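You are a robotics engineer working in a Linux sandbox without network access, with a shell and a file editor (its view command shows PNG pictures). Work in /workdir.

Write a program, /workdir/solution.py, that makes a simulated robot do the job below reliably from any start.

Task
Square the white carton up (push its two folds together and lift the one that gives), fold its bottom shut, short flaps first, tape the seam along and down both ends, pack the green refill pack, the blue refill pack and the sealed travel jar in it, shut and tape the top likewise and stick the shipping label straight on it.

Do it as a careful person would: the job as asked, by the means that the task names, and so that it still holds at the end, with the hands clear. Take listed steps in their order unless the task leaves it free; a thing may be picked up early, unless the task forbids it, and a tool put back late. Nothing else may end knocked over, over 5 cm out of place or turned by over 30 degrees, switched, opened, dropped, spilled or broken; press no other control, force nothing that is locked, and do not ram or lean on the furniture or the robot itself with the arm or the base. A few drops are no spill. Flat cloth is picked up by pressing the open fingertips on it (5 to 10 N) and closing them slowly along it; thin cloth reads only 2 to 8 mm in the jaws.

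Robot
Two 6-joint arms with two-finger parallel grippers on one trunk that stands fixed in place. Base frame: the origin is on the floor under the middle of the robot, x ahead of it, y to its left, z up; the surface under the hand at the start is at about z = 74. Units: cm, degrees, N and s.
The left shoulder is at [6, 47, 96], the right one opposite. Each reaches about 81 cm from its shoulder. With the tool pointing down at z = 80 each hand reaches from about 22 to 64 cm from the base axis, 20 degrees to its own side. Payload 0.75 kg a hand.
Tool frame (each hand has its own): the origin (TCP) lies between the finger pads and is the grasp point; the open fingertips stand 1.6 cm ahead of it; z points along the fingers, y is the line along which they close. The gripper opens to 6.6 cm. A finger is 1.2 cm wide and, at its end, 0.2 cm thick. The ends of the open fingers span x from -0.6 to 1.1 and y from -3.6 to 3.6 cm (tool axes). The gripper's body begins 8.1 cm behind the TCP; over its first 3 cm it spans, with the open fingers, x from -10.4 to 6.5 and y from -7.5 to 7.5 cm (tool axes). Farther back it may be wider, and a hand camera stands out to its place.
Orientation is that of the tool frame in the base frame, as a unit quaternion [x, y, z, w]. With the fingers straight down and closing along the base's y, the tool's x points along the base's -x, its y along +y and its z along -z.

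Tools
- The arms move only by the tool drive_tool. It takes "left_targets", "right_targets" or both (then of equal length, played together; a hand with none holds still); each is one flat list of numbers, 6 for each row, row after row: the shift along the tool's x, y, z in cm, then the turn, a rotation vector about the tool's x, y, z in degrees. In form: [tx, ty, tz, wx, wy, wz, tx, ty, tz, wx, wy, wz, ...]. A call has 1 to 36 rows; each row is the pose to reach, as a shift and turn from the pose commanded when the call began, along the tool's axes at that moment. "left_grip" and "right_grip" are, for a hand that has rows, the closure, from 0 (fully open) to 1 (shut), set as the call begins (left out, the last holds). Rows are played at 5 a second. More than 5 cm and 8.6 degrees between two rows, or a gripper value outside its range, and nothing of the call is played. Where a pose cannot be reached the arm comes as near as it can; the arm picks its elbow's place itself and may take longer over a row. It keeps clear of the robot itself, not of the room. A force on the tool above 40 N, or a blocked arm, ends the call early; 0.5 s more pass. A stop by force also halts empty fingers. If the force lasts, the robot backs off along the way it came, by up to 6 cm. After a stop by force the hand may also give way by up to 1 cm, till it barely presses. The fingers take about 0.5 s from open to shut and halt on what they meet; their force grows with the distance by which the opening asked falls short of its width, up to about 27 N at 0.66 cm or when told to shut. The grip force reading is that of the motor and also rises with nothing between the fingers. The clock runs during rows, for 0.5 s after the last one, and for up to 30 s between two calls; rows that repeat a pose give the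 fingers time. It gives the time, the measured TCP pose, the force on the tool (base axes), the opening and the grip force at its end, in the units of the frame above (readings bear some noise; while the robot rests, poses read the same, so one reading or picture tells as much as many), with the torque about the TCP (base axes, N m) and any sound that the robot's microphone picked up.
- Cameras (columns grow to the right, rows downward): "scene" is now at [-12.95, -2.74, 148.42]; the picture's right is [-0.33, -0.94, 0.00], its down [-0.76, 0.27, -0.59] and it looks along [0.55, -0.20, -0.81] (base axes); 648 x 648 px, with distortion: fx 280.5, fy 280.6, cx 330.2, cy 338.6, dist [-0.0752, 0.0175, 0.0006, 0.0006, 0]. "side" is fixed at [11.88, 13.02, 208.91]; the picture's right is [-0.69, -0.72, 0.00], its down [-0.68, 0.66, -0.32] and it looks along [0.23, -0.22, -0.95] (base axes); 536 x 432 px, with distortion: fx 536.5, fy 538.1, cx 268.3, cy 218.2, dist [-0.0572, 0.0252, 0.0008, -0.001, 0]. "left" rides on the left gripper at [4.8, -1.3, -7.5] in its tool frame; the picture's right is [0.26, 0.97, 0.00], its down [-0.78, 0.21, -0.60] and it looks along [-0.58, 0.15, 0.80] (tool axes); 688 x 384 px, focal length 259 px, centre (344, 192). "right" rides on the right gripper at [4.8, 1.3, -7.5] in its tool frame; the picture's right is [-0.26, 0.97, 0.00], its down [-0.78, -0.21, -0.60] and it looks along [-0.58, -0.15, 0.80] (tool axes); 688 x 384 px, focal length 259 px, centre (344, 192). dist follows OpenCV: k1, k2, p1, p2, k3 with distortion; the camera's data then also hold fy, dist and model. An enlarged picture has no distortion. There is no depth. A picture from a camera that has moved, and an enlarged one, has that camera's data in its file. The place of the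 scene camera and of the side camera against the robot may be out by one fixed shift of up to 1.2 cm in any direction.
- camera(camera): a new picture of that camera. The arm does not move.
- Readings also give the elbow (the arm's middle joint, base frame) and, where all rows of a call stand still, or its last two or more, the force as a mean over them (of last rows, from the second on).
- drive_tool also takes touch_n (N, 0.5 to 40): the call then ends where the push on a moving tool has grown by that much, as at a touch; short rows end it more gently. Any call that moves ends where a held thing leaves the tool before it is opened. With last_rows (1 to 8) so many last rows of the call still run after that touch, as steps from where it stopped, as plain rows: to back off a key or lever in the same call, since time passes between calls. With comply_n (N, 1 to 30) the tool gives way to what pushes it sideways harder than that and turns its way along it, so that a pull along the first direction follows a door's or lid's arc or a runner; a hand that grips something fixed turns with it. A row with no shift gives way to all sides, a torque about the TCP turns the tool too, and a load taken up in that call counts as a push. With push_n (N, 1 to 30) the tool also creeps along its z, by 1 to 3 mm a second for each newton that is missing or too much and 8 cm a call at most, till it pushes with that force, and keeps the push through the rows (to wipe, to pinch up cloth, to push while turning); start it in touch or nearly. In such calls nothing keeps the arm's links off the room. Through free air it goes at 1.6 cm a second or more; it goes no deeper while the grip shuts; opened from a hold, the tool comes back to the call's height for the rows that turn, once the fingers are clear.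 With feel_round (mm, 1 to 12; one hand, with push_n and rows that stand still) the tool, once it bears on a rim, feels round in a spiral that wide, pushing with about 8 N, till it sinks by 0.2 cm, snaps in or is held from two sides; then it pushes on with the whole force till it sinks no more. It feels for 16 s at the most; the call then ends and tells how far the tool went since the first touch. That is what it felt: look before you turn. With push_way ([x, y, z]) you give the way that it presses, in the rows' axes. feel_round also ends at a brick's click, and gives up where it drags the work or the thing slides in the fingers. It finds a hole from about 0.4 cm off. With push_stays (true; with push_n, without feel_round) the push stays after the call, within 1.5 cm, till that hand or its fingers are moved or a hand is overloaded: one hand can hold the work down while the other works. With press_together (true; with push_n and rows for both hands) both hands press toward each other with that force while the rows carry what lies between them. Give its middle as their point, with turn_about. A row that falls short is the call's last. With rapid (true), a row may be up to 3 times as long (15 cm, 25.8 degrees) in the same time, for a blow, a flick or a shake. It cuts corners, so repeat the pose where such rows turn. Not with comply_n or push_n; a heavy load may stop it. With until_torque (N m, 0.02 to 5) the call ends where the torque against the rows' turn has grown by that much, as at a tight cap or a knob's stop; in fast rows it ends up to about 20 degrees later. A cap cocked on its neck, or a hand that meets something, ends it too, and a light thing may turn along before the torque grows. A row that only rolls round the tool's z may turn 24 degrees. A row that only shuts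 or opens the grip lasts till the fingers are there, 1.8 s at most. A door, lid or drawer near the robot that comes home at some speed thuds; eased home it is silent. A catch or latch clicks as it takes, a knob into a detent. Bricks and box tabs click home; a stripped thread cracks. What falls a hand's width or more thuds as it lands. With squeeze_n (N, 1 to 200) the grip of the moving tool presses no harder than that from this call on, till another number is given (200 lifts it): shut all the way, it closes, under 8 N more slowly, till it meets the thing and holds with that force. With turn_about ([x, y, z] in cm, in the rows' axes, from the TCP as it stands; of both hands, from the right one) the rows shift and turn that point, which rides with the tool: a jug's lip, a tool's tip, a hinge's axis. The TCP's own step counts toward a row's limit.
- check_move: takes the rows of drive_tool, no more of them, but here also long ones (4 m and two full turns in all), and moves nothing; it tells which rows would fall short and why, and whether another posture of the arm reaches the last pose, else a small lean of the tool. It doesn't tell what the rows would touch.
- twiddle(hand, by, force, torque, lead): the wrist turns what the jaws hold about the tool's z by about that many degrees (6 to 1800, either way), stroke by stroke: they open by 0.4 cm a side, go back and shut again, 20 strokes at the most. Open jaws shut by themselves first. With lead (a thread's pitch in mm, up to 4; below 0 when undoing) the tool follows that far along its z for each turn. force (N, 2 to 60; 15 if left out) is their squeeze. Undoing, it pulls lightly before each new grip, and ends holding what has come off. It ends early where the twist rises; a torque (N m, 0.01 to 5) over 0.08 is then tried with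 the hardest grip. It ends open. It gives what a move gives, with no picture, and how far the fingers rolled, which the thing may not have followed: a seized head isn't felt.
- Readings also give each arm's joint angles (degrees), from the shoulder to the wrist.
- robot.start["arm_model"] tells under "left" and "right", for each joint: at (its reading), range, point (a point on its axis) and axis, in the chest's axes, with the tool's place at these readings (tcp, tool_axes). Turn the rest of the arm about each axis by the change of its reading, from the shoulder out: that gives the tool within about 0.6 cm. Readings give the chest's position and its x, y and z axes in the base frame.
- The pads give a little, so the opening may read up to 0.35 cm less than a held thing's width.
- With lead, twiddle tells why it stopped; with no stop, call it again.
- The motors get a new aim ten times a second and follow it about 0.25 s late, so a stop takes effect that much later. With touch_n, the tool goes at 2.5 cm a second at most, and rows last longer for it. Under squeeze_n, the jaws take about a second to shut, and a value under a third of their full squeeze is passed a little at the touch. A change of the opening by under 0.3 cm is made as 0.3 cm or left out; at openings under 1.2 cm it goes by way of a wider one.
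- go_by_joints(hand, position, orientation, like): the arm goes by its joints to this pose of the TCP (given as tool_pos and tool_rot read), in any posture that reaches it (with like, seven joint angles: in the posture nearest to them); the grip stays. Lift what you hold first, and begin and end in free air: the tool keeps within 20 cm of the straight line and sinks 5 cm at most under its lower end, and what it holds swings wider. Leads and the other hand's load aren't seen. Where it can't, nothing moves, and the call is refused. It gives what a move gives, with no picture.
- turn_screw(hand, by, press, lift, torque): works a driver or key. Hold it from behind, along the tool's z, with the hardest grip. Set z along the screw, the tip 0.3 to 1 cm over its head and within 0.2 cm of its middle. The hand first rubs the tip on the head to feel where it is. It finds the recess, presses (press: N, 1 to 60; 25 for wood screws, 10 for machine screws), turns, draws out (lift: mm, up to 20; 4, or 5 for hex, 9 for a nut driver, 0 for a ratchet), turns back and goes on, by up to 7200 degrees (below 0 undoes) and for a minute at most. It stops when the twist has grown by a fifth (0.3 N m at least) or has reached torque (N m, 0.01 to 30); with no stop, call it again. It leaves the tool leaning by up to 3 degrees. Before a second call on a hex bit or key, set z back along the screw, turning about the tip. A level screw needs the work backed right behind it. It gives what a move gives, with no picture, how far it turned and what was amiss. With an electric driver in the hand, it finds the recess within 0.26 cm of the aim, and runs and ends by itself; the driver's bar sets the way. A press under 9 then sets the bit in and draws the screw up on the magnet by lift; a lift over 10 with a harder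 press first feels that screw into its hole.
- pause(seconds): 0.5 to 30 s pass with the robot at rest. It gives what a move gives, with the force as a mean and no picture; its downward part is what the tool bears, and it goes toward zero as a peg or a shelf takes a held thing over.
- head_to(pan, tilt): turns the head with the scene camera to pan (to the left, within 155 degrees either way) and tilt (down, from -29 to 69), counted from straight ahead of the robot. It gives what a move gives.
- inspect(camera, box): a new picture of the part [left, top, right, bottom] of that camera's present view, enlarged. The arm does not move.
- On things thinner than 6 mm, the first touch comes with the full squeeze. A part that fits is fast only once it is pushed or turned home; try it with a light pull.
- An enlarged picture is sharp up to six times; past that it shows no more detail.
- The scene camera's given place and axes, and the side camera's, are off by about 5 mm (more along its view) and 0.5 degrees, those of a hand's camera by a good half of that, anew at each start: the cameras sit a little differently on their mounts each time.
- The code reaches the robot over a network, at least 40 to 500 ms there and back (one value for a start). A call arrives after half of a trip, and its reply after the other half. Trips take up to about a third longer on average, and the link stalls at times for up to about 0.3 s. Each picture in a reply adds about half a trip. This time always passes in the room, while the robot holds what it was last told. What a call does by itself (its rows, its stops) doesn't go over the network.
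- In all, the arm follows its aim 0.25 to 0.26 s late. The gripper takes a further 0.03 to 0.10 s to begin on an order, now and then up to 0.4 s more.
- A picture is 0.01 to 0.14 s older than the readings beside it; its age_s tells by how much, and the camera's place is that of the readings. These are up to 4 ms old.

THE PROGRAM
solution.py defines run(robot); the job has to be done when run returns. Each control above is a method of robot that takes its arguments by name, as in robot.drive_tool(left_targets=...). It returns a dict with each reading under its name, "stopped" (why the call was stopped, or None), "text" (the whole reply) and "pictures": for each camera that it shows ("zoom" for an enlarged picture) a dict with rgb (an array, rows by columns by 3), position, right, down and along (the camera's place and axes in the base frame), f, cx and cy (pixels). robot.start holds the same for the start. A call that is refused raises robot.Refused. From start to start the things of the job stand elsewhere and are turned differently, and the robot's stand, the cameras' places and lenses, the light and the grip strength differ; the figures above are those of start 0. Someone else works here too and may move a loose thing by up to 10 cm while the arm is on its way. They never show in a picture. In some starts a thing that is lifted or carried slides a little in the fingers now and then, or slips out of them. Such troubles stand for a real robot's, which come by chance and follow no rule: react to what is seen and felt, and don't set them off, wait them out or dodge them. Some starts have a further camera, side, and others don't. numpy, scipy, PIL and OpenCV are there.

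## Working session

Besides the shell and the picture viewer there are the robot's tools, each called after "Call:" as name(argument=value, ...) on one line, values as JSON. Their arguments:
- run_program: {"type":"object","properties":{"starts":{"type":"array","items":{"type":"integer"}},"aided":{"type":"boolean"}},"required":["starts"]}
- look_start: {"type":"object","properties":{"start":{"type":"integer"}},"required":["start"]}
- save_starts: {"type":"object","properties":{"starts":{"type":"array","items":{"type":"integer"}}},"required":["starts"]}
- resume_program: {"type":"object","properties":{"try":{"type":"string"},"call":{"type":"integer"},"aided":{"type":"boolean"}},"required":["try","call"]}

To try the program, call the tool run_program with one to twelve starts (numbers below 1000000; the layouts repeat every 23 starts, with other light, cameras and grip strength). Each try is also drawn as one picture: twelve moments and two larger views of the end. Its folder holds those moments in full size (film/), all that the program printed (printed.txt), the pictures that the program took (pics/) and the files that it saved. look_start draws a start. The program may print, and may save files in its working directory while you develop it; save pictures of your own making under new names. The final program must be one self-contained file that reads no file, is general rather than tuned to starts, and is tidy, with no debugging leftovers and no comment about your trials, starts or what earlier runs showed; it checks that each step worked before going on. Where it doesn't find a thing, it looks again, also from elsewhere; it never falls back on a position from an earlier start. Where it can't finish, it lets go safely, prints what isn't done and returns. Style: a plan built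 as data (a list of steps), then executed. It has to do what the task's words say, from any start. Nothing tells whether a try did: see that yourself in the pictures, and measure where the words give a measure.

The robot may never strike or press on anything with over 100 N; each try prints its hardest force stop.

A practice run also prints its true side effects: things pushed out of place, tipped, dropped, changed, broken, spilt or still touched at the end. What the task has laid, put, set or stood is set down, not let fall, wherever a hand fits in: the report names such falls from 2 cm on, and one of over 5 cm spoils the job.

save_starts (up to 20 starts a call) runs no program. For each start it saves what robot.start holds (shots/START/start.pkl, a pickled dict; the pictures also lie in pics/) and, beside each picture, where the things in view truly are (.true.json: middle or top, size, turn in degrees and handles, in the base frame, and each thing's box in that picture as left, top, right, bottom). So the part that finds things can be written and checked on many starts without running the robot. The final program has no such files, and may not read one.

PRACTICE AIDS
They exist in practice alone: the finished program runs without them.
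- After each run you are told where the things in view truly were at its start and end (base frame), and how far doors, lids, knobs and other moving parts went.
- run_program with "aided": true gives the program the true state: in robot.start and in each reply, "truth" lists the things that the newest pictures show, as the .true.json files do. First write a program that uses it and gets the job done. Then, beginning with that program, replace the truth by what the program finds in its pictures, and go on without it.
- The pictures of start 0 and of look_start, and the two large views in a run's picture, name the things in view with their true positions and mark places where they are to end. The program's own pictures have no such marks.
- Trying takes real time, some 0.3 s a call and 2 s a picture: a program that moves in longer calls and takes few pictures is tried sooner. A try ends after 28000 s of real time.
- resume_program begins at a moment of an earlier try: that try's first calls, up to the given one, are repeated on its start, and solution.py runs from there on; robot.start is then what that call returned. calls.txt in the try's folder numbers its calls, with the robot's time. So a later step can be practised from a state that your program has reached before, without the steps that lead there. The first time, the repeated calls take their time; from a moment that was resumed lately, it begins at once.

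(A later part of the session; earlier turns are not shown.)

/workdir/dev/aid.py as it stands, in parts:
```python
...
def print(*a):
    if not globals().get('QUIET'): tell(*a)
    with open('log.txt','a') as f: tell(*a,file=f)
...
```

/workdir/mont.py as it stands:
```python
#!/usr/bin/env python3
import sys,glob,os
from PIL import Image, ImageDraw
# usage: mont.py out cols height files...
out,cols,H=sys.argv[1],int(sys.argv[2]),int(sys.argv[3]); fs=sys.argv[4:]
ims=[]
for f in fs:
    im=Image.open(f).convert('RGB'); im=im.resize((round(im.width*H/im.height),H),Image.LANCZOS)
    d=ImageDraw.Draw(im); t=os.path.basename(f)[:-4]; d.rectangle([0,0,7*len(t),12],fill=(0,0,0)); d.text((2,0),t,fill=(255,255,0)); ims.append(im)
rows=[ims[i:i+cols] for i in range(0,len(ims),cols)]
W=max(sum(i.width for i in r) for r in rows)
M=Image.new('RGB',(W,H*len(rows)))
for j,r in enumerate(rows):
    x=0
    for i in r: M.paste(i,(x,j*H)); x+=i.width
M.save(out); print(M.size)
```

View /workdir/tmp/m.png

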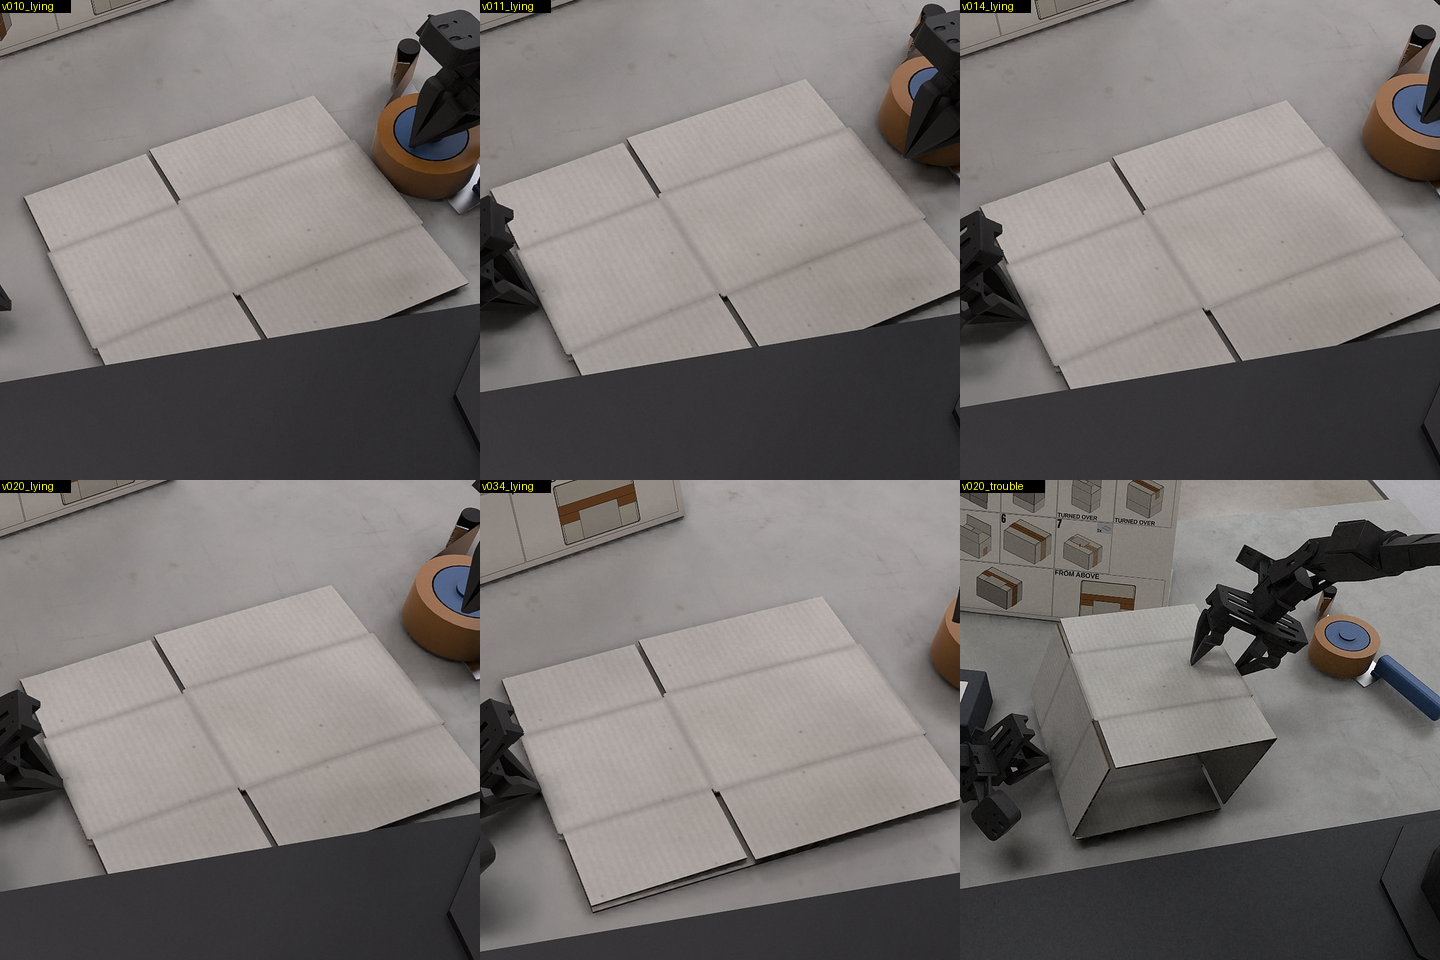

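```bash
cd /workdir; cat dev/dry.py; echo ----; cat dry.sh; echo ----; cat tmp/t.py; echo ----; cat tmp/t2.py; echo; cat tmp/ed.py; cat src/a_geo.py | grep -E "^def |^[A-Z]"
```

```text
import glob,pickle,sys,time,traceback
src=''.join(open(f).read() for f in sorted(glob.glob('/workdir/src/[a-f]*.py'))); exec(compile(src,'/workdir/tmp/all.py','exec')); open('/workdir/tmp/all.py','w').write(src)
exec(open('/workdir/dev/draw.py').read())
np.set_printoptions(precision=1,suppress=True,linewidth=170)
def P(T): return '(%.1f %.1f %.1f y%.0f)'%(*spot(T),heading(T))
class Stub:
    def __init__(s,poses):
        s.p=dict(poses); s.w={'left':6.6,'right':6.6}; s.t=0; s.hold={'left':0,'right':0}; s.start=s.reply(); s.n=0
    def reply(s):
        r=dict(stopped=None,text='',time=s.t)
        for h,p in s.p.items():
            r[h+'_tool_pos']=spot(p); r[h+'_tool_rot']=Rotation.from_matrix(p[:3,:3]).as_quat(); r[h+'_width']=s.w[h]; r[h+'_contact_force']=[0,0,0]; r[h+'_joint angles']=[0]*7
        return r
    def drive_tool(s,**k):
        s.n+=1
        for h in s.p:
            if h+'_targets' in k:
                rows=np.reshape(k[h+'_targets'],(-1,6)); T=[np.eye(4)]+[screw(r[:3],r[3:]) for r in rows]
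                assert len(rows)<=36
                assert max(strides(a,b,5,8.6) for a,b in zip(T,T[1:]))<=1,'row too long'
                s.p[h]=s.p[h]@T[-1]; n=len(rows)
            if h+'_grip' in k: s.w[h]=max(6.6*(1-k[h+'_grip']),s.hold[h])
        s.t+=n*.2+.7; return s.reply()
    def go_by_joints(s,**k): return s.reply()
    def pause(s,**k): return s.reply()
def load(run,mark,cls):
    st=pickle.load(open(glob.glob('/workdir/runs/%s*/mark_%s.pkl'%(run,mark))[0],'rb')); j=cls.__new__(cls); j.__dict__.update(st['job'])
    d=j.driver=Driver.__new__(Driver); d.__dict__.update(st['driver']); d.left,d.right=d.arms=j.left,j.right=Arm('left'),Arm('right'); j.left.__dict__.update(st['left']); j.right.__dict__.update(st['right'])
    d.blocks={n:b if isinstance(b,list) else [b] for n,b in d.blocks.items()}
    if 'gun' in d.blocks: j.set_gun(j.gun)
    d.robot=Stub({a.name:a.sent for a in d.arms}); d.note(d.robot.start)
    e=j.eye=Eye.__new__(Eye); e.__dict__.update(st['eye']); e.whole=View(dict(st['pic'],rgb=np.zeros((648,648,3),np.uint8)),e.fix)
    return j
class Dry(Job):
    def see_item(j,*a): return False
    def see_item_from(j,*a): return True
    def see_gun(j,*a): return False
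    def see_gun_from(j,*a): return True
    def shot(j,*a): pass
    def say(j,*a): pass
    def peek(j,*a): pass
    def see_packed(j,name,place): return place
    def see_held_gun(j,*a): pass
    def grip_gun(j):
        j.driver.robot.hold['right']=2.2; Job.grip_gun(j)
    def see_lying(j,spread=None,give=0):
        j.set_lying(j.flat,j.shear); return False
    def see_standing(j,*a,**k): j.quality=1; j.set_standing(j.top); return False
    def see_taped(j,*a,**k): j.flaps=np.full(4,90.); j.set_standing(j.top); return False
    def see_label(j): return False
    def see_carried(j,a): j.quality=1; return a
    def see_seam(j): return spot(inverse(j.top)@j.right.pose@j.hold)[0]+(9 if not len(j.right.load) else 0) if len(j.right.load) else 12
    def see_wall_tape(j,a): return 5
    def see_held_label(j,l): j.quality=1; return l
    def features(j,*a,**k): return None
    def locate(j,f,m,p,s): return p,0
    def find(j,n,m,p,*a): return p
    def say_label(j,*a): pass
    def note_(j,*a): pass
    def open_folds(j,h):
        Job.open_folds(j,h); j.shear=max(j.shear,25); j.set_lying(j.flat,j.shear)
    def see_roller(j):
        r=Job.see_roller(j); return r
    def take(j,arm,name,grasp):
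        j.driver.robot.hold[arm.name]=2*GOODS[name][1]-.15
        try: return Job.take(j,arm,name,grasp)
        finally: j.driver.robot.hold[arm.name]=0
    def stand_up(j):
        j.driver.robot.hold['right']=.3; Job.stand_up(j); j.driver.robot.hold['right']=0
sys.path.insert(0,'/workdir/dev'); import lay
def fresh(s,cls):
    T=lay.truth(s); st=pickle.load(open('/workdir/shots/%d/start.pkl'%s,'rb')); j=cls.__new__(cls)
    d=j.driver=Driver(Stub({'left':frame((22,52,108),-Z,Y),'right':frame((22,-70,108),-Z,Y)})); j.left,j.right=d.arms; j.goods={}; j.stands=False; j.shear=2; j.flaps=np.zeros(4)
    for a in d.arms: a.adrift=False
    e=j.eye=Eye.__new__(Eye); e.fix=np.zeros(6); e.whole=View(st['pictures']['scene'],e.fix); e.look=lambda *a:e.whole; Sight.see_table(j); j.side_edge=[43,42,46,43,47,43,40,50,50,40,50,49,49,33,56,39,50,44,54,40,39,38,51][s]
    for n,t in zip(('green pack','blue pack'),[t for n,t in T.items() if n.startswith('refill')]): j.set_item(n,level(*t['centre'],t['yaw']))
    j.set_item('jar',level(*T['sealed travel jar']['centre'],0)); t=T['shipping label']; j.set_label(level(*t['centre'],wrap(t['yaw']+90,180)))
    if 'white carton' not in T: t=T['white carton back wall'] if 'white carton back wall' in T else None; y=T['white carton inside']['yaw']; T['white carton']=dict(centre=vec(*T['white carton inside']['top'])+5.5*vec(cos(y+90),sin(y+90),0),yaw=y)
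    t=T['white carton']; j.set_lying(level(*t['centre'][:2],74,t['yaw']),2)
    if 'blue tape gun' in T: t=T['blue tape gun']; j.gun=level(*t['handles'][0][:2],74+GUN_HEIGHT,t['yaw'])@shift(23.15,-3.8,0)
    else: j.gun=level(64,-64,76.9,0)
    j.set_gun(j.gun)
    far=carry(j.flat,[(-END,14,0),(26,14,0)]); d.blocks['leaflet']=[(shift(max(min(far[:,0].max()+1,62),j.edge+38)+15,far[:,1].mean(),87),vec(15,26,14))]
    return j
def dryrun(starts,steps,cls=Dry):
    for s in starts:
        j=fresh(s,cls); out='%2d e%.0f'%(s,j.edge); t0=time.time()
        for name,*a in steps:
            j.margin=None
            try: getattr(j,name)(*a)
            except Trouble as e:
                tb=traceback.extract_tb(e.__traceback__); out+=' !!%s%s: %s %s'%(name,a,e,[f.lineno for f in tb[1:]]); pickle.dump({k:v for k,v in j.__dict__.items() if k not in('eye',)},open('/workdir/tmp/fail%d.pkl'%s,'wb')); break
            if j.margin is not None: out+=' %s m%.1f'%(name[:5],j.margin)
        print(out,'t%.0f cpu%.0f'%(j.driver.robot.t,time.time()-t0),flush=True)
_route=Driver.route
def route_(d,arm,goal,gap,upright,*a):
    d.last=(arm,goal,gap,upright); return _route(d,arm,goal,gap,upright,*a)
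Driver.route=route_
def fail(s):
    j=Dry.__new__(Dry); j.__dict__.update(pickle.load(open('/workdir/tmp/fail%d.pkl'%s,'rb'))); return j
----
#!/bin/bash
export OMP_NUM_THREADS=1 OPENBLAS_NUM_THREADS=1; python3 ${1:-tmp/t.py} 0 > tmp/o0 2>&1 & python3 ${1:-tmp/t.py} 1 > tmp/o1 2>&1; wait
if grep -q Traceback tmp/o0 tmp/o1; then grep -A30 Traceback tmp/o0 tmp/o1 -h | grep -v '\^\^' | tail -12 | cut -c1-200; fi; cat tmp/o0 tmp/o1 | grep '^ \?[0-9]' | sort -n | cut -c1-${2:-200}
----
exec(open('/workdir/tmp/t2.py').read())
STEPS=[(a[0].__name__,*a[1:]) for t,acts in PLAN[1:] for a in acts]
import os
dryrun([s for s in eval(os.environ.get('S','range(23)')) ][int(sys.argv[1])::2],STEPS)
----
exec(open('/workdir/dev/dry.py').read())
def why(j,arm,ways,skip=()):
    ways=np.array(ways); d=j.driver
    for w in ways.reshape(-1,*ways.shape[-3:]):
        b=arm.balls(w,OPEN); g={n:box_gap(x,b).min() for n,x in [*[('body%d'%k,(x[0],x[1]+1.5)) for k,x in enumerate(BODY)],*[(n+'.'*k,x) for n,xs in d.blocks.items() if n not in skip for k,x in enumerate(xs)]] if n not in skip}; g['table']=(b[...,6:,2]-b[...,6:,3]).min()-74; n=min(g,key=g.get)
        print('  ease',arm.ease(w),'q5',arm.joints(w)[:,4].round(),'q6',arm.joints(w)[:,5].round(),'r',norm(arm.wrist(w)).round(),n,'%.1f'%g[n])
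def tell(j):
    arm,goal,gap,up=j.driver.last; d=j.driver; o=d.other(arm)
    for n,p in(('from',arm.aim),('to',goal)):
        b=arm.balls(p,gap); g={n:box_gap(x,b).min() for n,x in [*[('body%d'%k,(x[0],x[1]+1.5)) for k,x in enumerate(BODY)],*[(n+'.'*k,x) for n,xs in d.blocks.items() for k,x in enumerate(xs)]]}; g['table']=(b[:,2]-b[:,3]).min()-74; g['other']=ball_gap(b,o.balls(o.pose))-1
        print('  ',arm.name,n,spot(p),'z',p[:3,2],'q',arm.joints(p).round(),'ease %.1f'%arm.ease(p),{k:round(v,1) for k,v in g.items() if v<3})

def sub(f,a,b,n=1):
    f='/workdir/'+f; s=open(f).read(); assert s.count(a)>=1,(f,a); open(f,'w').write(s.replace(a,b) if n==0 else s.replace(a,b,n))
def cut(f,a,b,new):
    f='/workdir/'+f; s=open(f).read(); i=s.index(a); k=s.index(b,i+1) if b else len(s); open(f,'w').write(s[:i]+new+s[k:])
Lengths are in cm and angles in degrees; a pose is a 4 x 4 matrix in the base frame.
The job is the list PLAN at the end of this file.
X, Y, Z = np.eye(3)
TABLE = 74.0
def vec(*values):
def unit(v):
def norm(v):
def cos(angle):
def sin(angle):
def atan(y, x):
def wrap(angle, period=360):
def shift(*v):
def spin(axis, angle, at=None):
def screw(move, turn):
def frame(point, z, y):
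def level(x, y, z, yaw):
def spot(pose):
def heading(pose):
def inverse(pose):
def carry(pose, points):
def turn_of(pose):
def between(a, b, share):
def strides(a, b, step, turn):
def corners(half):
def box_gap(box, balls):
```

```bash
cd /workdir; sed -n '197,215p;283,302p;312,342p' runs/142_start1113/log.txt | sed -e 's/ || box/|/; s/grip.*off/off/; s/btf.*//' | cut -c1-170
```

```text
   withdrawn right
   withdrawn left
   v112 top (30.4 -13.6 86.3 y-96) sh 90 [21. 21. 46. 53.] q 0.36 
   v113 top (30.5 -13.5 86.3 y-96) sh 90 [21. 21. 46. 53.] q 0.39 true (30.2 -13.6 y-96) z 86.2 tilt 0 sh 90 
   v114 top (34.4 -12.9 86.3 y-93) sh 90 [21. 21. 46. 53.] q 0.44 
   v115 top (34.1 -13.1 86.3 y-95) sh 90 [21. 21. 50. 40.] q 0.33 true (34.0 -12.9 y-95) z 86.2 tilt 0 sh 90 
   v116 top (34.0 -13.1 86.3 y-94) sh 90 [21. 21. 51. 40.] q 0.33 true (34.0 -12.9 y-95) z 86.2 tilt 0 sh 90 
   v117 top (34.0 -13.4 86.3 y-96) sh 90 [21. 21. 88. 40.] q 0.32 true (33.8 -13.1 y-96) z 86.2 tilt 0 sh 90 
#20 shut_long_flaps done: call 634 t=1375 cpu 11 margin 1.5 rss 386
   v118 hand gun (59.7 -63.6 76.9 y23) -> (60.3 -63.0 76.9 y25) q 0.94 true (59.2 -64.1 76.9 y24)
   v119 held q 0.84 err [ 0.1  0.7 -0.3] off -0.1 -0.7 | roller [20.3  0.4  3.9] lean 33 tilt -1.0 yaw -0.3
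#21 take_gun done: call 647 t=1401 cpu 3 margin 1.5 rss 386
   v120 held q 0.84 err [-0.1  0.4 -0.4] off -0.3 -0.2 | roller [-14.4  -1.2  -3.5] lean 16 tilt -0.9 yaw -1.1
   v121 held q 0.79 err [-0.1  0.4 -0.4] off -0.1 -0.2 | roller [-13.4  -0.3  -6.8] lean 12 tilt -0.2 yaw -0.6
#22 reach_wall done: call 653 t=1413 cpu 2 margin 1.5 rss 386
   [659 drive_tool]  ['heard: rip']
   v122 held q 0.84 err [ 0.1  0.2 -0.4] off 6.2 2.2 | roller [-12.2  -0.4  -4.6] lean 14 tilt -0.1 yaw -1.1
   v123 held q 0.85 err [ 0.1  0.  -0.3] off 6.8 2.6 | roller [-12.3  -0.3  -4.4] lean 15 tilt -0.0 yaw -1.3
   [663 drive_tool]  ['heard: rip']
   v159 hand gun (60.0 -64.0 76.9 y24) -> (60.4 -63.0 76.9 y27) q 0.94 true (59.4 -64.3 76.9 y25)
   v160 held q 0.84 err [-0.   0.5 -0.2] off -0.4 0.0 | roller [20.1  0.6  3.8] lean 33 tilt -0.0 yaw -0.8
#21 take_gun done: call 808 t=1712 cpu 3 margin 1.5 rss 386
   v161 held q 0.83 err [ 0.   0.2 -0.4] off 0.0 -0.7 | roller [-14.2  -1.   -3.5] lean 17 tilt -0.2 yaw -0.5
   v162 held q 0.83 err [-0.   0.4 -0.4] off -0.2 -0.2 | roller [-13.5  -0.2  -6.4] lean 12 tilt -0.0 yaw -1.0
#22 reach_wall done: call 814 t=1724 cpu 2 margin 1.5 rss 386
   v163 held q 0.87 err [-0.   0.3 -0.3] off 6.5 -0.2 | roller [-11.7  -0.4  -4.7] lean 13 tilt -0.1 yaw 0.5
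   [822 drive_tool]  ['heard: rip']
   v164 held q 0.86 err [-0.   0.2 -0.3] off 6.4 1.4 | roller [-11.7  -0.3  -4.7] lean 13 tilt -0.0 yaw -1.2
   [824 drive_tool]  ['heard: rip']
   v165 held q 0.84 err [ 0.1  0.1 -0.2] off 6.5 1.0 | roller [-11.7  -0.1  -3.4] lean 16 tilt -0.0 yaw -0.6
   v166 held q 0.83 err [ 0.1  0.1 -0.3] off 6.6 2.2 | roller [-11.7  -0.1  -1.8] lean 21 tilt -0.0 yaw -1.7
   [828 drive_tool]  ['heard: rip']
   v167 held q 0.85 err [-0.   0.3 -0.2] off 6.4 0.5 | roller [-10.7  -0.3   1. ] lean 24 tilt -0.1 yaw -0.2
   v168 held q 0.83 err [ 0.1  0.4 -0.4] off 6.9 0.7 | roller [-10.5  -0.3   1.4] lean 24 tilt -0.1 yaw -0.3
   v169 held q 0.86 err [ 0.   0.3 -0.3] off 2.8 0.2 | roller [-8.9 -0.2  1.5] lean 20 tilt -0.1 yaw -0.3
#23 tape_left_wall done: call 835 t=1751 cpu 7 margin 1.5 rss 386
   [836 drive_tool]  ['heard: rip']
   v170 seam (33.5 -13.4 86.3 y-98) q 0.55 laid -10.5 | [ 0.1 -0.1 -0. ] y-1 t0 
   v171 held q 0.85 err [-0.1  0.2 -0.1] off 1.6 0.5 | roller [-8.6  0.1  1.5] lean 21 tilt 0.0 yaw -0.2
   [849 drive_tool]  ['heard: rip']
   v175 held q 0.81 err [ 0.   0.2 -0. ] off 1.0 0.5 | roller [-5.4  1.1  4.1] lean 16 tilt 1.9 yaw 0.4
   [851 drive_tool]  ['heard: snap']
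   withdrawn right
   withdrawn left
   v176 top (32.4 -15.8 86.3 y-95) sh 90 [  4.  16. 102.  65.] q 0.38 
   v177 top (32.4 -15.8 86.3 y-95) sh 90 [  4.  16. 102.  65.] q 0.38 true (33.0 -16.0 y-95) z 86.2 tilt 0 sh 90 
   v178 top (34.6 -12.8 86.3 y-95) sh 90 [  4.  16. 102.  65.] q 0.39 
   v179 top (34.5 -12.6 86.3 y-97) sh 90 [  4.  16. 107.  69.] q 0.51 true (34.5 -12.7 y-97) z 86.2 tilt 0 sh 90 
   v180 top (34.4 -12.8 86.3 y-96) sh 90 [ 4. 16. 69. 69.] q 0.44 true (34.5 -12.7 y-97) z 86.2 tilt 0 sh 90 
   v181 top (34.0 -12.9 86.3 y-99) sh 90 [ 4. 16. 88. 69.] q 0.39 true (34.0 -12.9 y-100) z 86.2 tilt 0 sh 90 
#20 shut_long_flaps done: call 896 t=1897 cpu 11 margin 1.5 rss 387
   v182 hand gun (59.6 -63.8 76.9 y26) -> (60.0 -62.9 76.9 y28) q 0.96 true (59.1 -64.0 76.9 y27)
   v183 held q 0.84 err [ 0.   0.7 -0.2] off -0.1 -0.7 | roller [20.   0.3  3.7] lean 34 tilt -0.0 yaw 0.2
#21 take_gun done: call 909 t=1922 cpu 2 margin 1.5 rss 387
   v184 held q 0.84 err [-0.1  0.5 -0.4] off -0.3 -1.0 | roller [-14.2  -1.1  -3.5] lean 16 tilt -1.0 yaw 0.2
   v185 held q 0.85 err [ 0.1  0.3 -0.3] off -0.0 -0.0 | roller [-13.4  -0.3  -6.4] lean 12 tilt -0.1 yaw -0.4
#22 reach_wall done: call 915 t=1934 cpu 1 margin 1.5 rss 387
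   [921 drive_tool]  ['heard: rip']
   v186 held q 0.86 err [ 0.2  0.3 -0.3] off 7.1 0.7 | roller [-12.1   0.   -4.9] lean 14 tilt 0.1 yaw -0.0
   v187 held q 0.85 err [ 0.1  0.4 -0.3] off 6.7 1.0 | roller [-12.   -0.2  -4.6] lean 14 tilt 0.1 yaw -0.1
   [925 drive_tool]  ['heard: rip']
   v188 held q 0.83 err [ 0.1  0.5 -0.4] off 6.9 -0.0 | roller [-12.1  -0.8  -3.5] lean 17 tilt 0.0 yaw 0.6
   v189 held q 0.86 err [-0.3  0.4 -0.4] off 6.0 -0.2 | roller [-11.8  -0.4  -1.9] lean 20 tilt 0.0 yaw 0.9
   [929 drive_tool]  ['heard: rip']
   v190 held q 0.86 err [ 0.   0.5 -0.5] off 6.6 0.7 | roller [-11.1  -0.4   1.1] lean 25 tilt 0.9 yaw -0.4
   v191 held q 0.85 err [-0.   0.3 -0.5] off 6.7 1.0 | roller [-10.7  -0.6   1.5] lean 25 tilt 1.0 yaw -0.5
   v192 held q 0.84 err [ 0.   0.4 -0.4] off 3.3 0.2 | roller [-9.2 -0.7  1.6] lean 21 tilt 0.1 yaw -0.7
#23 tape_left_wall done: call 936 t=1958 cpu 5 margin 1.5 rss 387
   [937 drive_tool]  ['heard: rip']
   v193 seam (34.1 -12.8 86.3 y-99) q 0.56 laid -10.5 | [ 0.1 -0.  -0. ] y-1 t0 
```

```bash
cd /workdir; for r in runs/142_start*; do echo -n "${r:14} "; grep -A3 "tape_left_wall done" $r/log.txt | grep " seam " | sed -E 's/ *(v[0-9]+) seam.* (8[0-9]|9[0-9])\.[0-9] y(-[0-9]+)\) q ([0-9.]+) laid ([-0-9.]+).*/\1:z\2:\5/' | tr '\n' ' '; echo; done; r=runs/142_start1113; python3 mont.py tmp/m.png 3 520 $r/v170*.png $r/v193*.png $(ls $r/v12[6-9]*seam.png $r/v13*seam.png | head -1)
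```

```text
1104 v36:z93:-8.5 v73:z93:-9.5 
1105 v37:z93:-9.5 v74:z93:-9.5 v110:z93:-8.5 
1106 v38:z93:-9.5 
1107 v34:z93:-8.5 v75:z93:-9.5 v129:z86:-10.5 v177:z86:-9.5 v213:z86:-9.5 
1109 v34:z93:-9.5 v71:z93:-10.5 v114:z93:-8.5 v150:z93:-9.5 
1112 
1113 v35:z93:-9.5 v70:z93:-9.5 v130:z86:-8.5 v170:z86:-10.5 v193:z86:-10.5 
1118 v33:z93:-9.5 v86:z86:-9.5 
1120 v36:z93:-8.5 
1122 
(1560, 520)ls: cannot access 'runs/142_start1113/v12[6-9]*seam.png': No such file or directory
```

View /workdir/tmp/m.png

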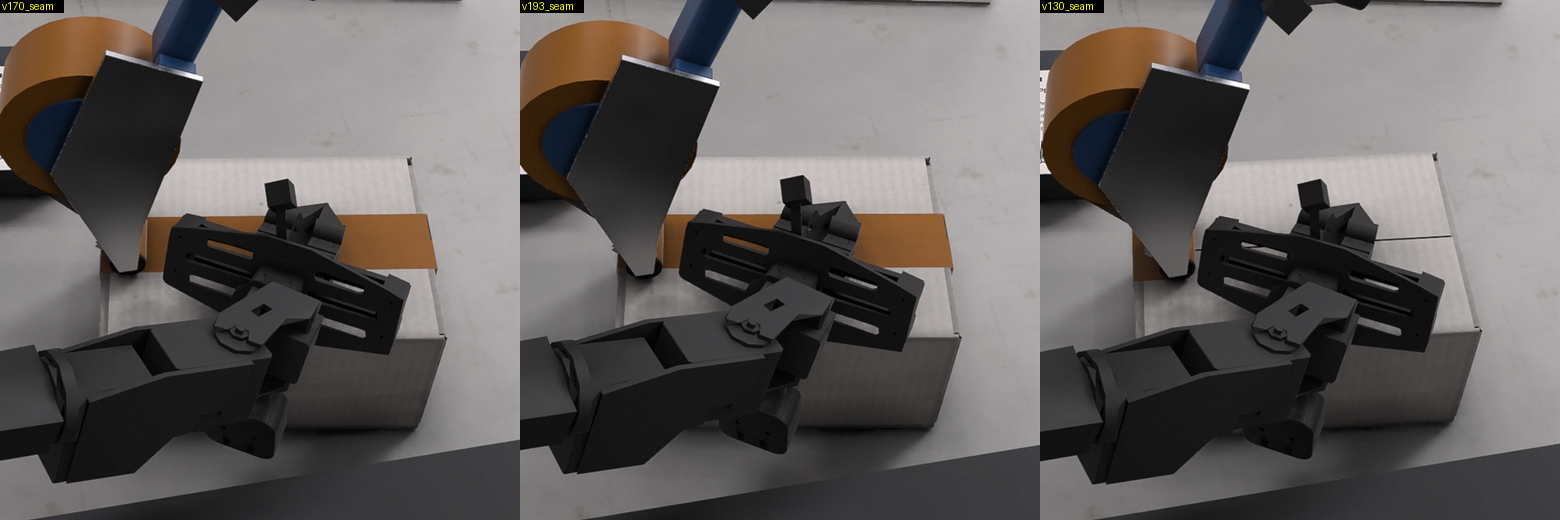

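```bash
cd /workdir; cat > tmp/tt.py <<'E'
import sys,re,glob
for r in sorted(glob.glob('runs/%s*'%sys.argv[1])):
    out=None
    for l in open(r+'/log.txt'):
        if 'tape_left_wall done' in l: out=r[14:]+': '
        elif out is None: continue
        elif ' held ' in l:
            m=re.search(r'err \[(.*?)\].*roller \[(.*?)\] lean (\S+)',l)
            if m: out+='(%s l%s) '%(','.join(m.group(2).split()),m.group(3))
        elif ' seam ' in l: out+='L%s '%re.search(r'laid (\S+)',l).group(1)
        elif 'snap' in l: out+='S '
        elif 'tape_top done' in l or 'TROUBLE' in l: print(out,'' if 'done' in l else 'TROUBLE'); out=None
E
python3 tmp/tt.py 142 | cut -c1-330
```

```text
1104: L-8.5 (-7.7,-0.5,1.3 l20) L-4.5 (-3.3,-0.5,1.2 l32) L1.5 (2.4,-0.6,1. l35) L7.5 (8.2,-0.3,1.1 l36) L9.5 (10.4,-0.3,1.1 l36)  
1104: L-9.5 (-7.9,-0.8,1.2 l21) L-5.5 (-4.,-0.7,1.1 l33) L0.5 (2.,-0.9,1.1 l34) L6.5 (8.1,-0.4,1. l35) L9.5 (10.8,-0.3,1. l35)  
1105: L-9.5 (-7.8,-0.,1.5 l20) L-4.5 (-3.2,-0.6,1.3 l32) L1.5 (2.2,-0.7,1.3 l37) L7.5 (8.,-0.3,1.3 l37) L9.5 (10.3,-0.3,1.3 l38)  
1105: L-9.5 (-8.6,-0.1,1.4 l22) L-5.5 (-4.1,0.,1.3 l30) L0.5 (2.,-0.6,1.3 l33) L6.5 (7.7,-0.2,1.3 l36) L9.5 (10.1,-0.2,1.3 l36)  
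1105: L-8.5 (-7.5,0.4,1.2 l19) (-9.4,0.2,2.4 l21) (-8.8,-0.4,2.7 l19) (-9.2,-0.2,1.2 l22) L-9.5 (-8.1,-0.5,1.2 l26) L-4.5 (-3.9,0.4,1.1 l31) (-4.9,-0.7,2.6 l22) S (-5.,-0.5,1.1 l23) L-5.5 (-4.1,-0.7,1.2 l29) L-0.5 (0.7,-0.5,0.9 l35) L5.5 (6.4,-0.3,1. l35) L10.5 (10.2,-0.2,0.9 l34)  
1106: L-9.5 (-7.9,0.2,1.3 l21) (-9.9,-0.7,2.6 l20) (-9.6,-0.1,1.3 l21) L-9.5 (-8.1,-0.6,1.3 l24) L-3.5 (-4.1,0.2,1.3 l33) (-4.,-0.4,3.3 l23) (-4.3,-0.9,3.4 l22) (-4.3,-0.3,1.3 l24) L-3.5 (-2.8,-0.9,1.3 l28) L0.5 (1.6,-0.1,1.2 l39) L6.5 (7.4,-0.3,1.2 l37) L9.5 (9.8,-0.3,1.2 l38)  
1107: L-8.5 (-8.3,2.3,1.4 l23) (-9.3,2.9,3. l21) (-8.8,0.2,3.8 l20) (-8.8,-0.4,3.7 l19) (-8.6,-0.1,1.4 l21) L-9.5 (-7.9,-0.5,1.4 l25) L-4.5 (-3.5,0.1,1.3 l31) L1.5 (2.5,-0.3,1.2 l34) L7.5 (8.3,-0.2,1.3 l35) L9.5 (10.4,0.3,1.3 l35)  
1107: L-9.5 (-8.1,0.1,1.4 l22) L-5.5 (-3.8,0.2,1.2 l32) L1.5 (2.3,0.1,1.3 l33) L10.5 (7.9,0.3,1.2 l36) L9.5 (10.6,0.5,1.2 l36)  
1107: L-10.5 (-9.1,0.3,1.5 l24) (-9.6,0.1,2.7 l20) (-9.9,0.3,1.4 l22) L-9.5 (-8.7,0.4,1.4 l26) L-3.5 (-3.6,0.6,1.4 l30) (-3.9,-0.2,2.6 l22) (-4.1,0.1,2.8 l23) (-4.6,0.5,1.4 l26) L-4.5 (-3.8,0.3,1.4 l31) L0.5 (2.,0.,1.2 l35) L6.5 (7.8,0.2,1.3 l37) L9.5 (10.3,-0.,1.2 l36)  
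1107: L-9.5 (-8.3,-0.3,1.5 l21) L-5.5 (-4.3,0.3,1.4 l32) L0.5 (1.7,-0.1,1.4 l34) L6.5 (7.5,0.3,1.3 l37) L9.5 (10.4,0.1,1.2 l36)  
1107: L-9.5 (-8.4,-0.2,1.5 l22) L-5.5 (-4.3,0.1,1.4 l32) L0.5 (1.9,-0.2,1.3 l33) L6.5 (7.8,0.2,1.3 l36) L9.5 (10.,-0.2,1.3 l38)  
1109: L-9.5 (-7.8,-0.,1.6 l21) L-4.5 (-3.,-0.9,1.3 l29) L1.5 (2.4,-0.1,1.2 l37) L6.5 (7.9,-0.6,1.3 l37) L9.5 (10.4,-0.1,1.2 l36)  
1109: L-10.5 (-9.,0.1,1.3 l23) (-9.7,-0.4,3.1 l20) (-9.3,-0.3,1.4 l21) L-9.5 (-7.8,-0.4,1.4 l23) L-4.5 (-3.6,0.1,1.3 l31) L0.5 (2.2,-0.1,1.2 l35) L6.5 (8.,-0.2,1.1 l36) L9.5 (10.4,-0.2,1.2 l36)  
1109: L-8.5 (-7.5,-0.4,1.4 l20) L-3.5 (-2.2,-0.6,1.3 l29) L1.5 (2.3,0.1,1.2 l38) L7.5 (8.2,-0.4,1.2 l37) L9.5 (10.4,-0.1,1.2 l37)  
1109: L-9.5 (-7.8,0.,1.4 l21) L-4.5 (-3.,-0.7,1.3 l30) L0.5 (2.2,-0.5,1.2 l37) L6.5 (7.8,-0.2,1.2 l37) L9.5 (10.3,-0.4,1.2 l37)  
1113: L-9.5 (-8.4,0.2,1.3 l23) L-5.5 (-4.,-0.2,1.3 l31) L1.5 (2.,-0.6,1.2 l34) L6.5 (7.8,-0.5,1.3 l37) L9.5 (10.3,-0.4,1.3 l37)  
1113: L-9.5 (-8.1,-0.4,1.4 l22) L-5.5 (-4.4,-0.3,1.3 l35) L0.5 (1.8,-0.6,1.3 l35) L6.5 (7.6,-0.2,1.2 l37) L9.5 (10.1,-0.4,1.2 l38)  
1113: L-8.5 (-7.7,0.1,1.4 l21) L-3.5 (-3.8,0.5,1.4 l34) (-4.2,-0.6,2.8 l23) (-4.4,-0.1,1.4 l25) L-5.5 (-4.2,-0.1,1.4 l33) L0.5 (1.8,-0.7,1.3 l34) L6.5 (7.6,-0.4,1.3 l36) L9.5 (10.5,-0.3,1.3 l36)  
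1113: L-10.5 (-8.6,0.1,1.5 l21) (-9.4,-0.5,2.7 l20) (-11.9,-0.2,-1.7 l27) S  TROUBLE
1113: L-10.5 (-8.7,-0.6,1.6 l22) (-9.6,-0.5,2.7 l21) (-11.8,0.1,-1.6 l27)  TROUBLE
1118: L-9.5 (-8.8,0.8,1.4 l23) L-4.5 (-4.1,0.5,1.4 l31) L1.5 (1.9,0.2,1.3 l33) L6.5 (7.7,0.5,1.2 l36) L9.5 (10.2,0.6,1.2 l36)  
1118: L-9.5 (-8.9,1.1,1.4 l21) L-3.5 (-5.,1.3,1.4 l33) (-5.6,0.3,2.5 l23) (-5.,0.1,2.9 l22) (-5.5,0.3,1.5 l24) L-5.5 (-4.8,0.5,1.3 l31) L-0.5 (0.9,0.,1.3 l33) L5.5 (6.5,0.6,1.3 l36) L9.5 (10.,0.3,1.2 l36)  
1120: L-8.5 (-7.8,-0.,1.4 l20) L-4.5 (-3.5,-0.2,1.3 l33) L1.5 (2.1,-0.5,1.2 l38) L9.5 (7.8,0.9,1. l37) (8.,-0.4,2.8 l30) (6.9,0.1,1. l34) L7.5 (7.8,-0.2,1. l40) L8.5 (9.5,-0.4,0.9 l38) L9.5 (9.9,-0.4,0.9 l37)  
```

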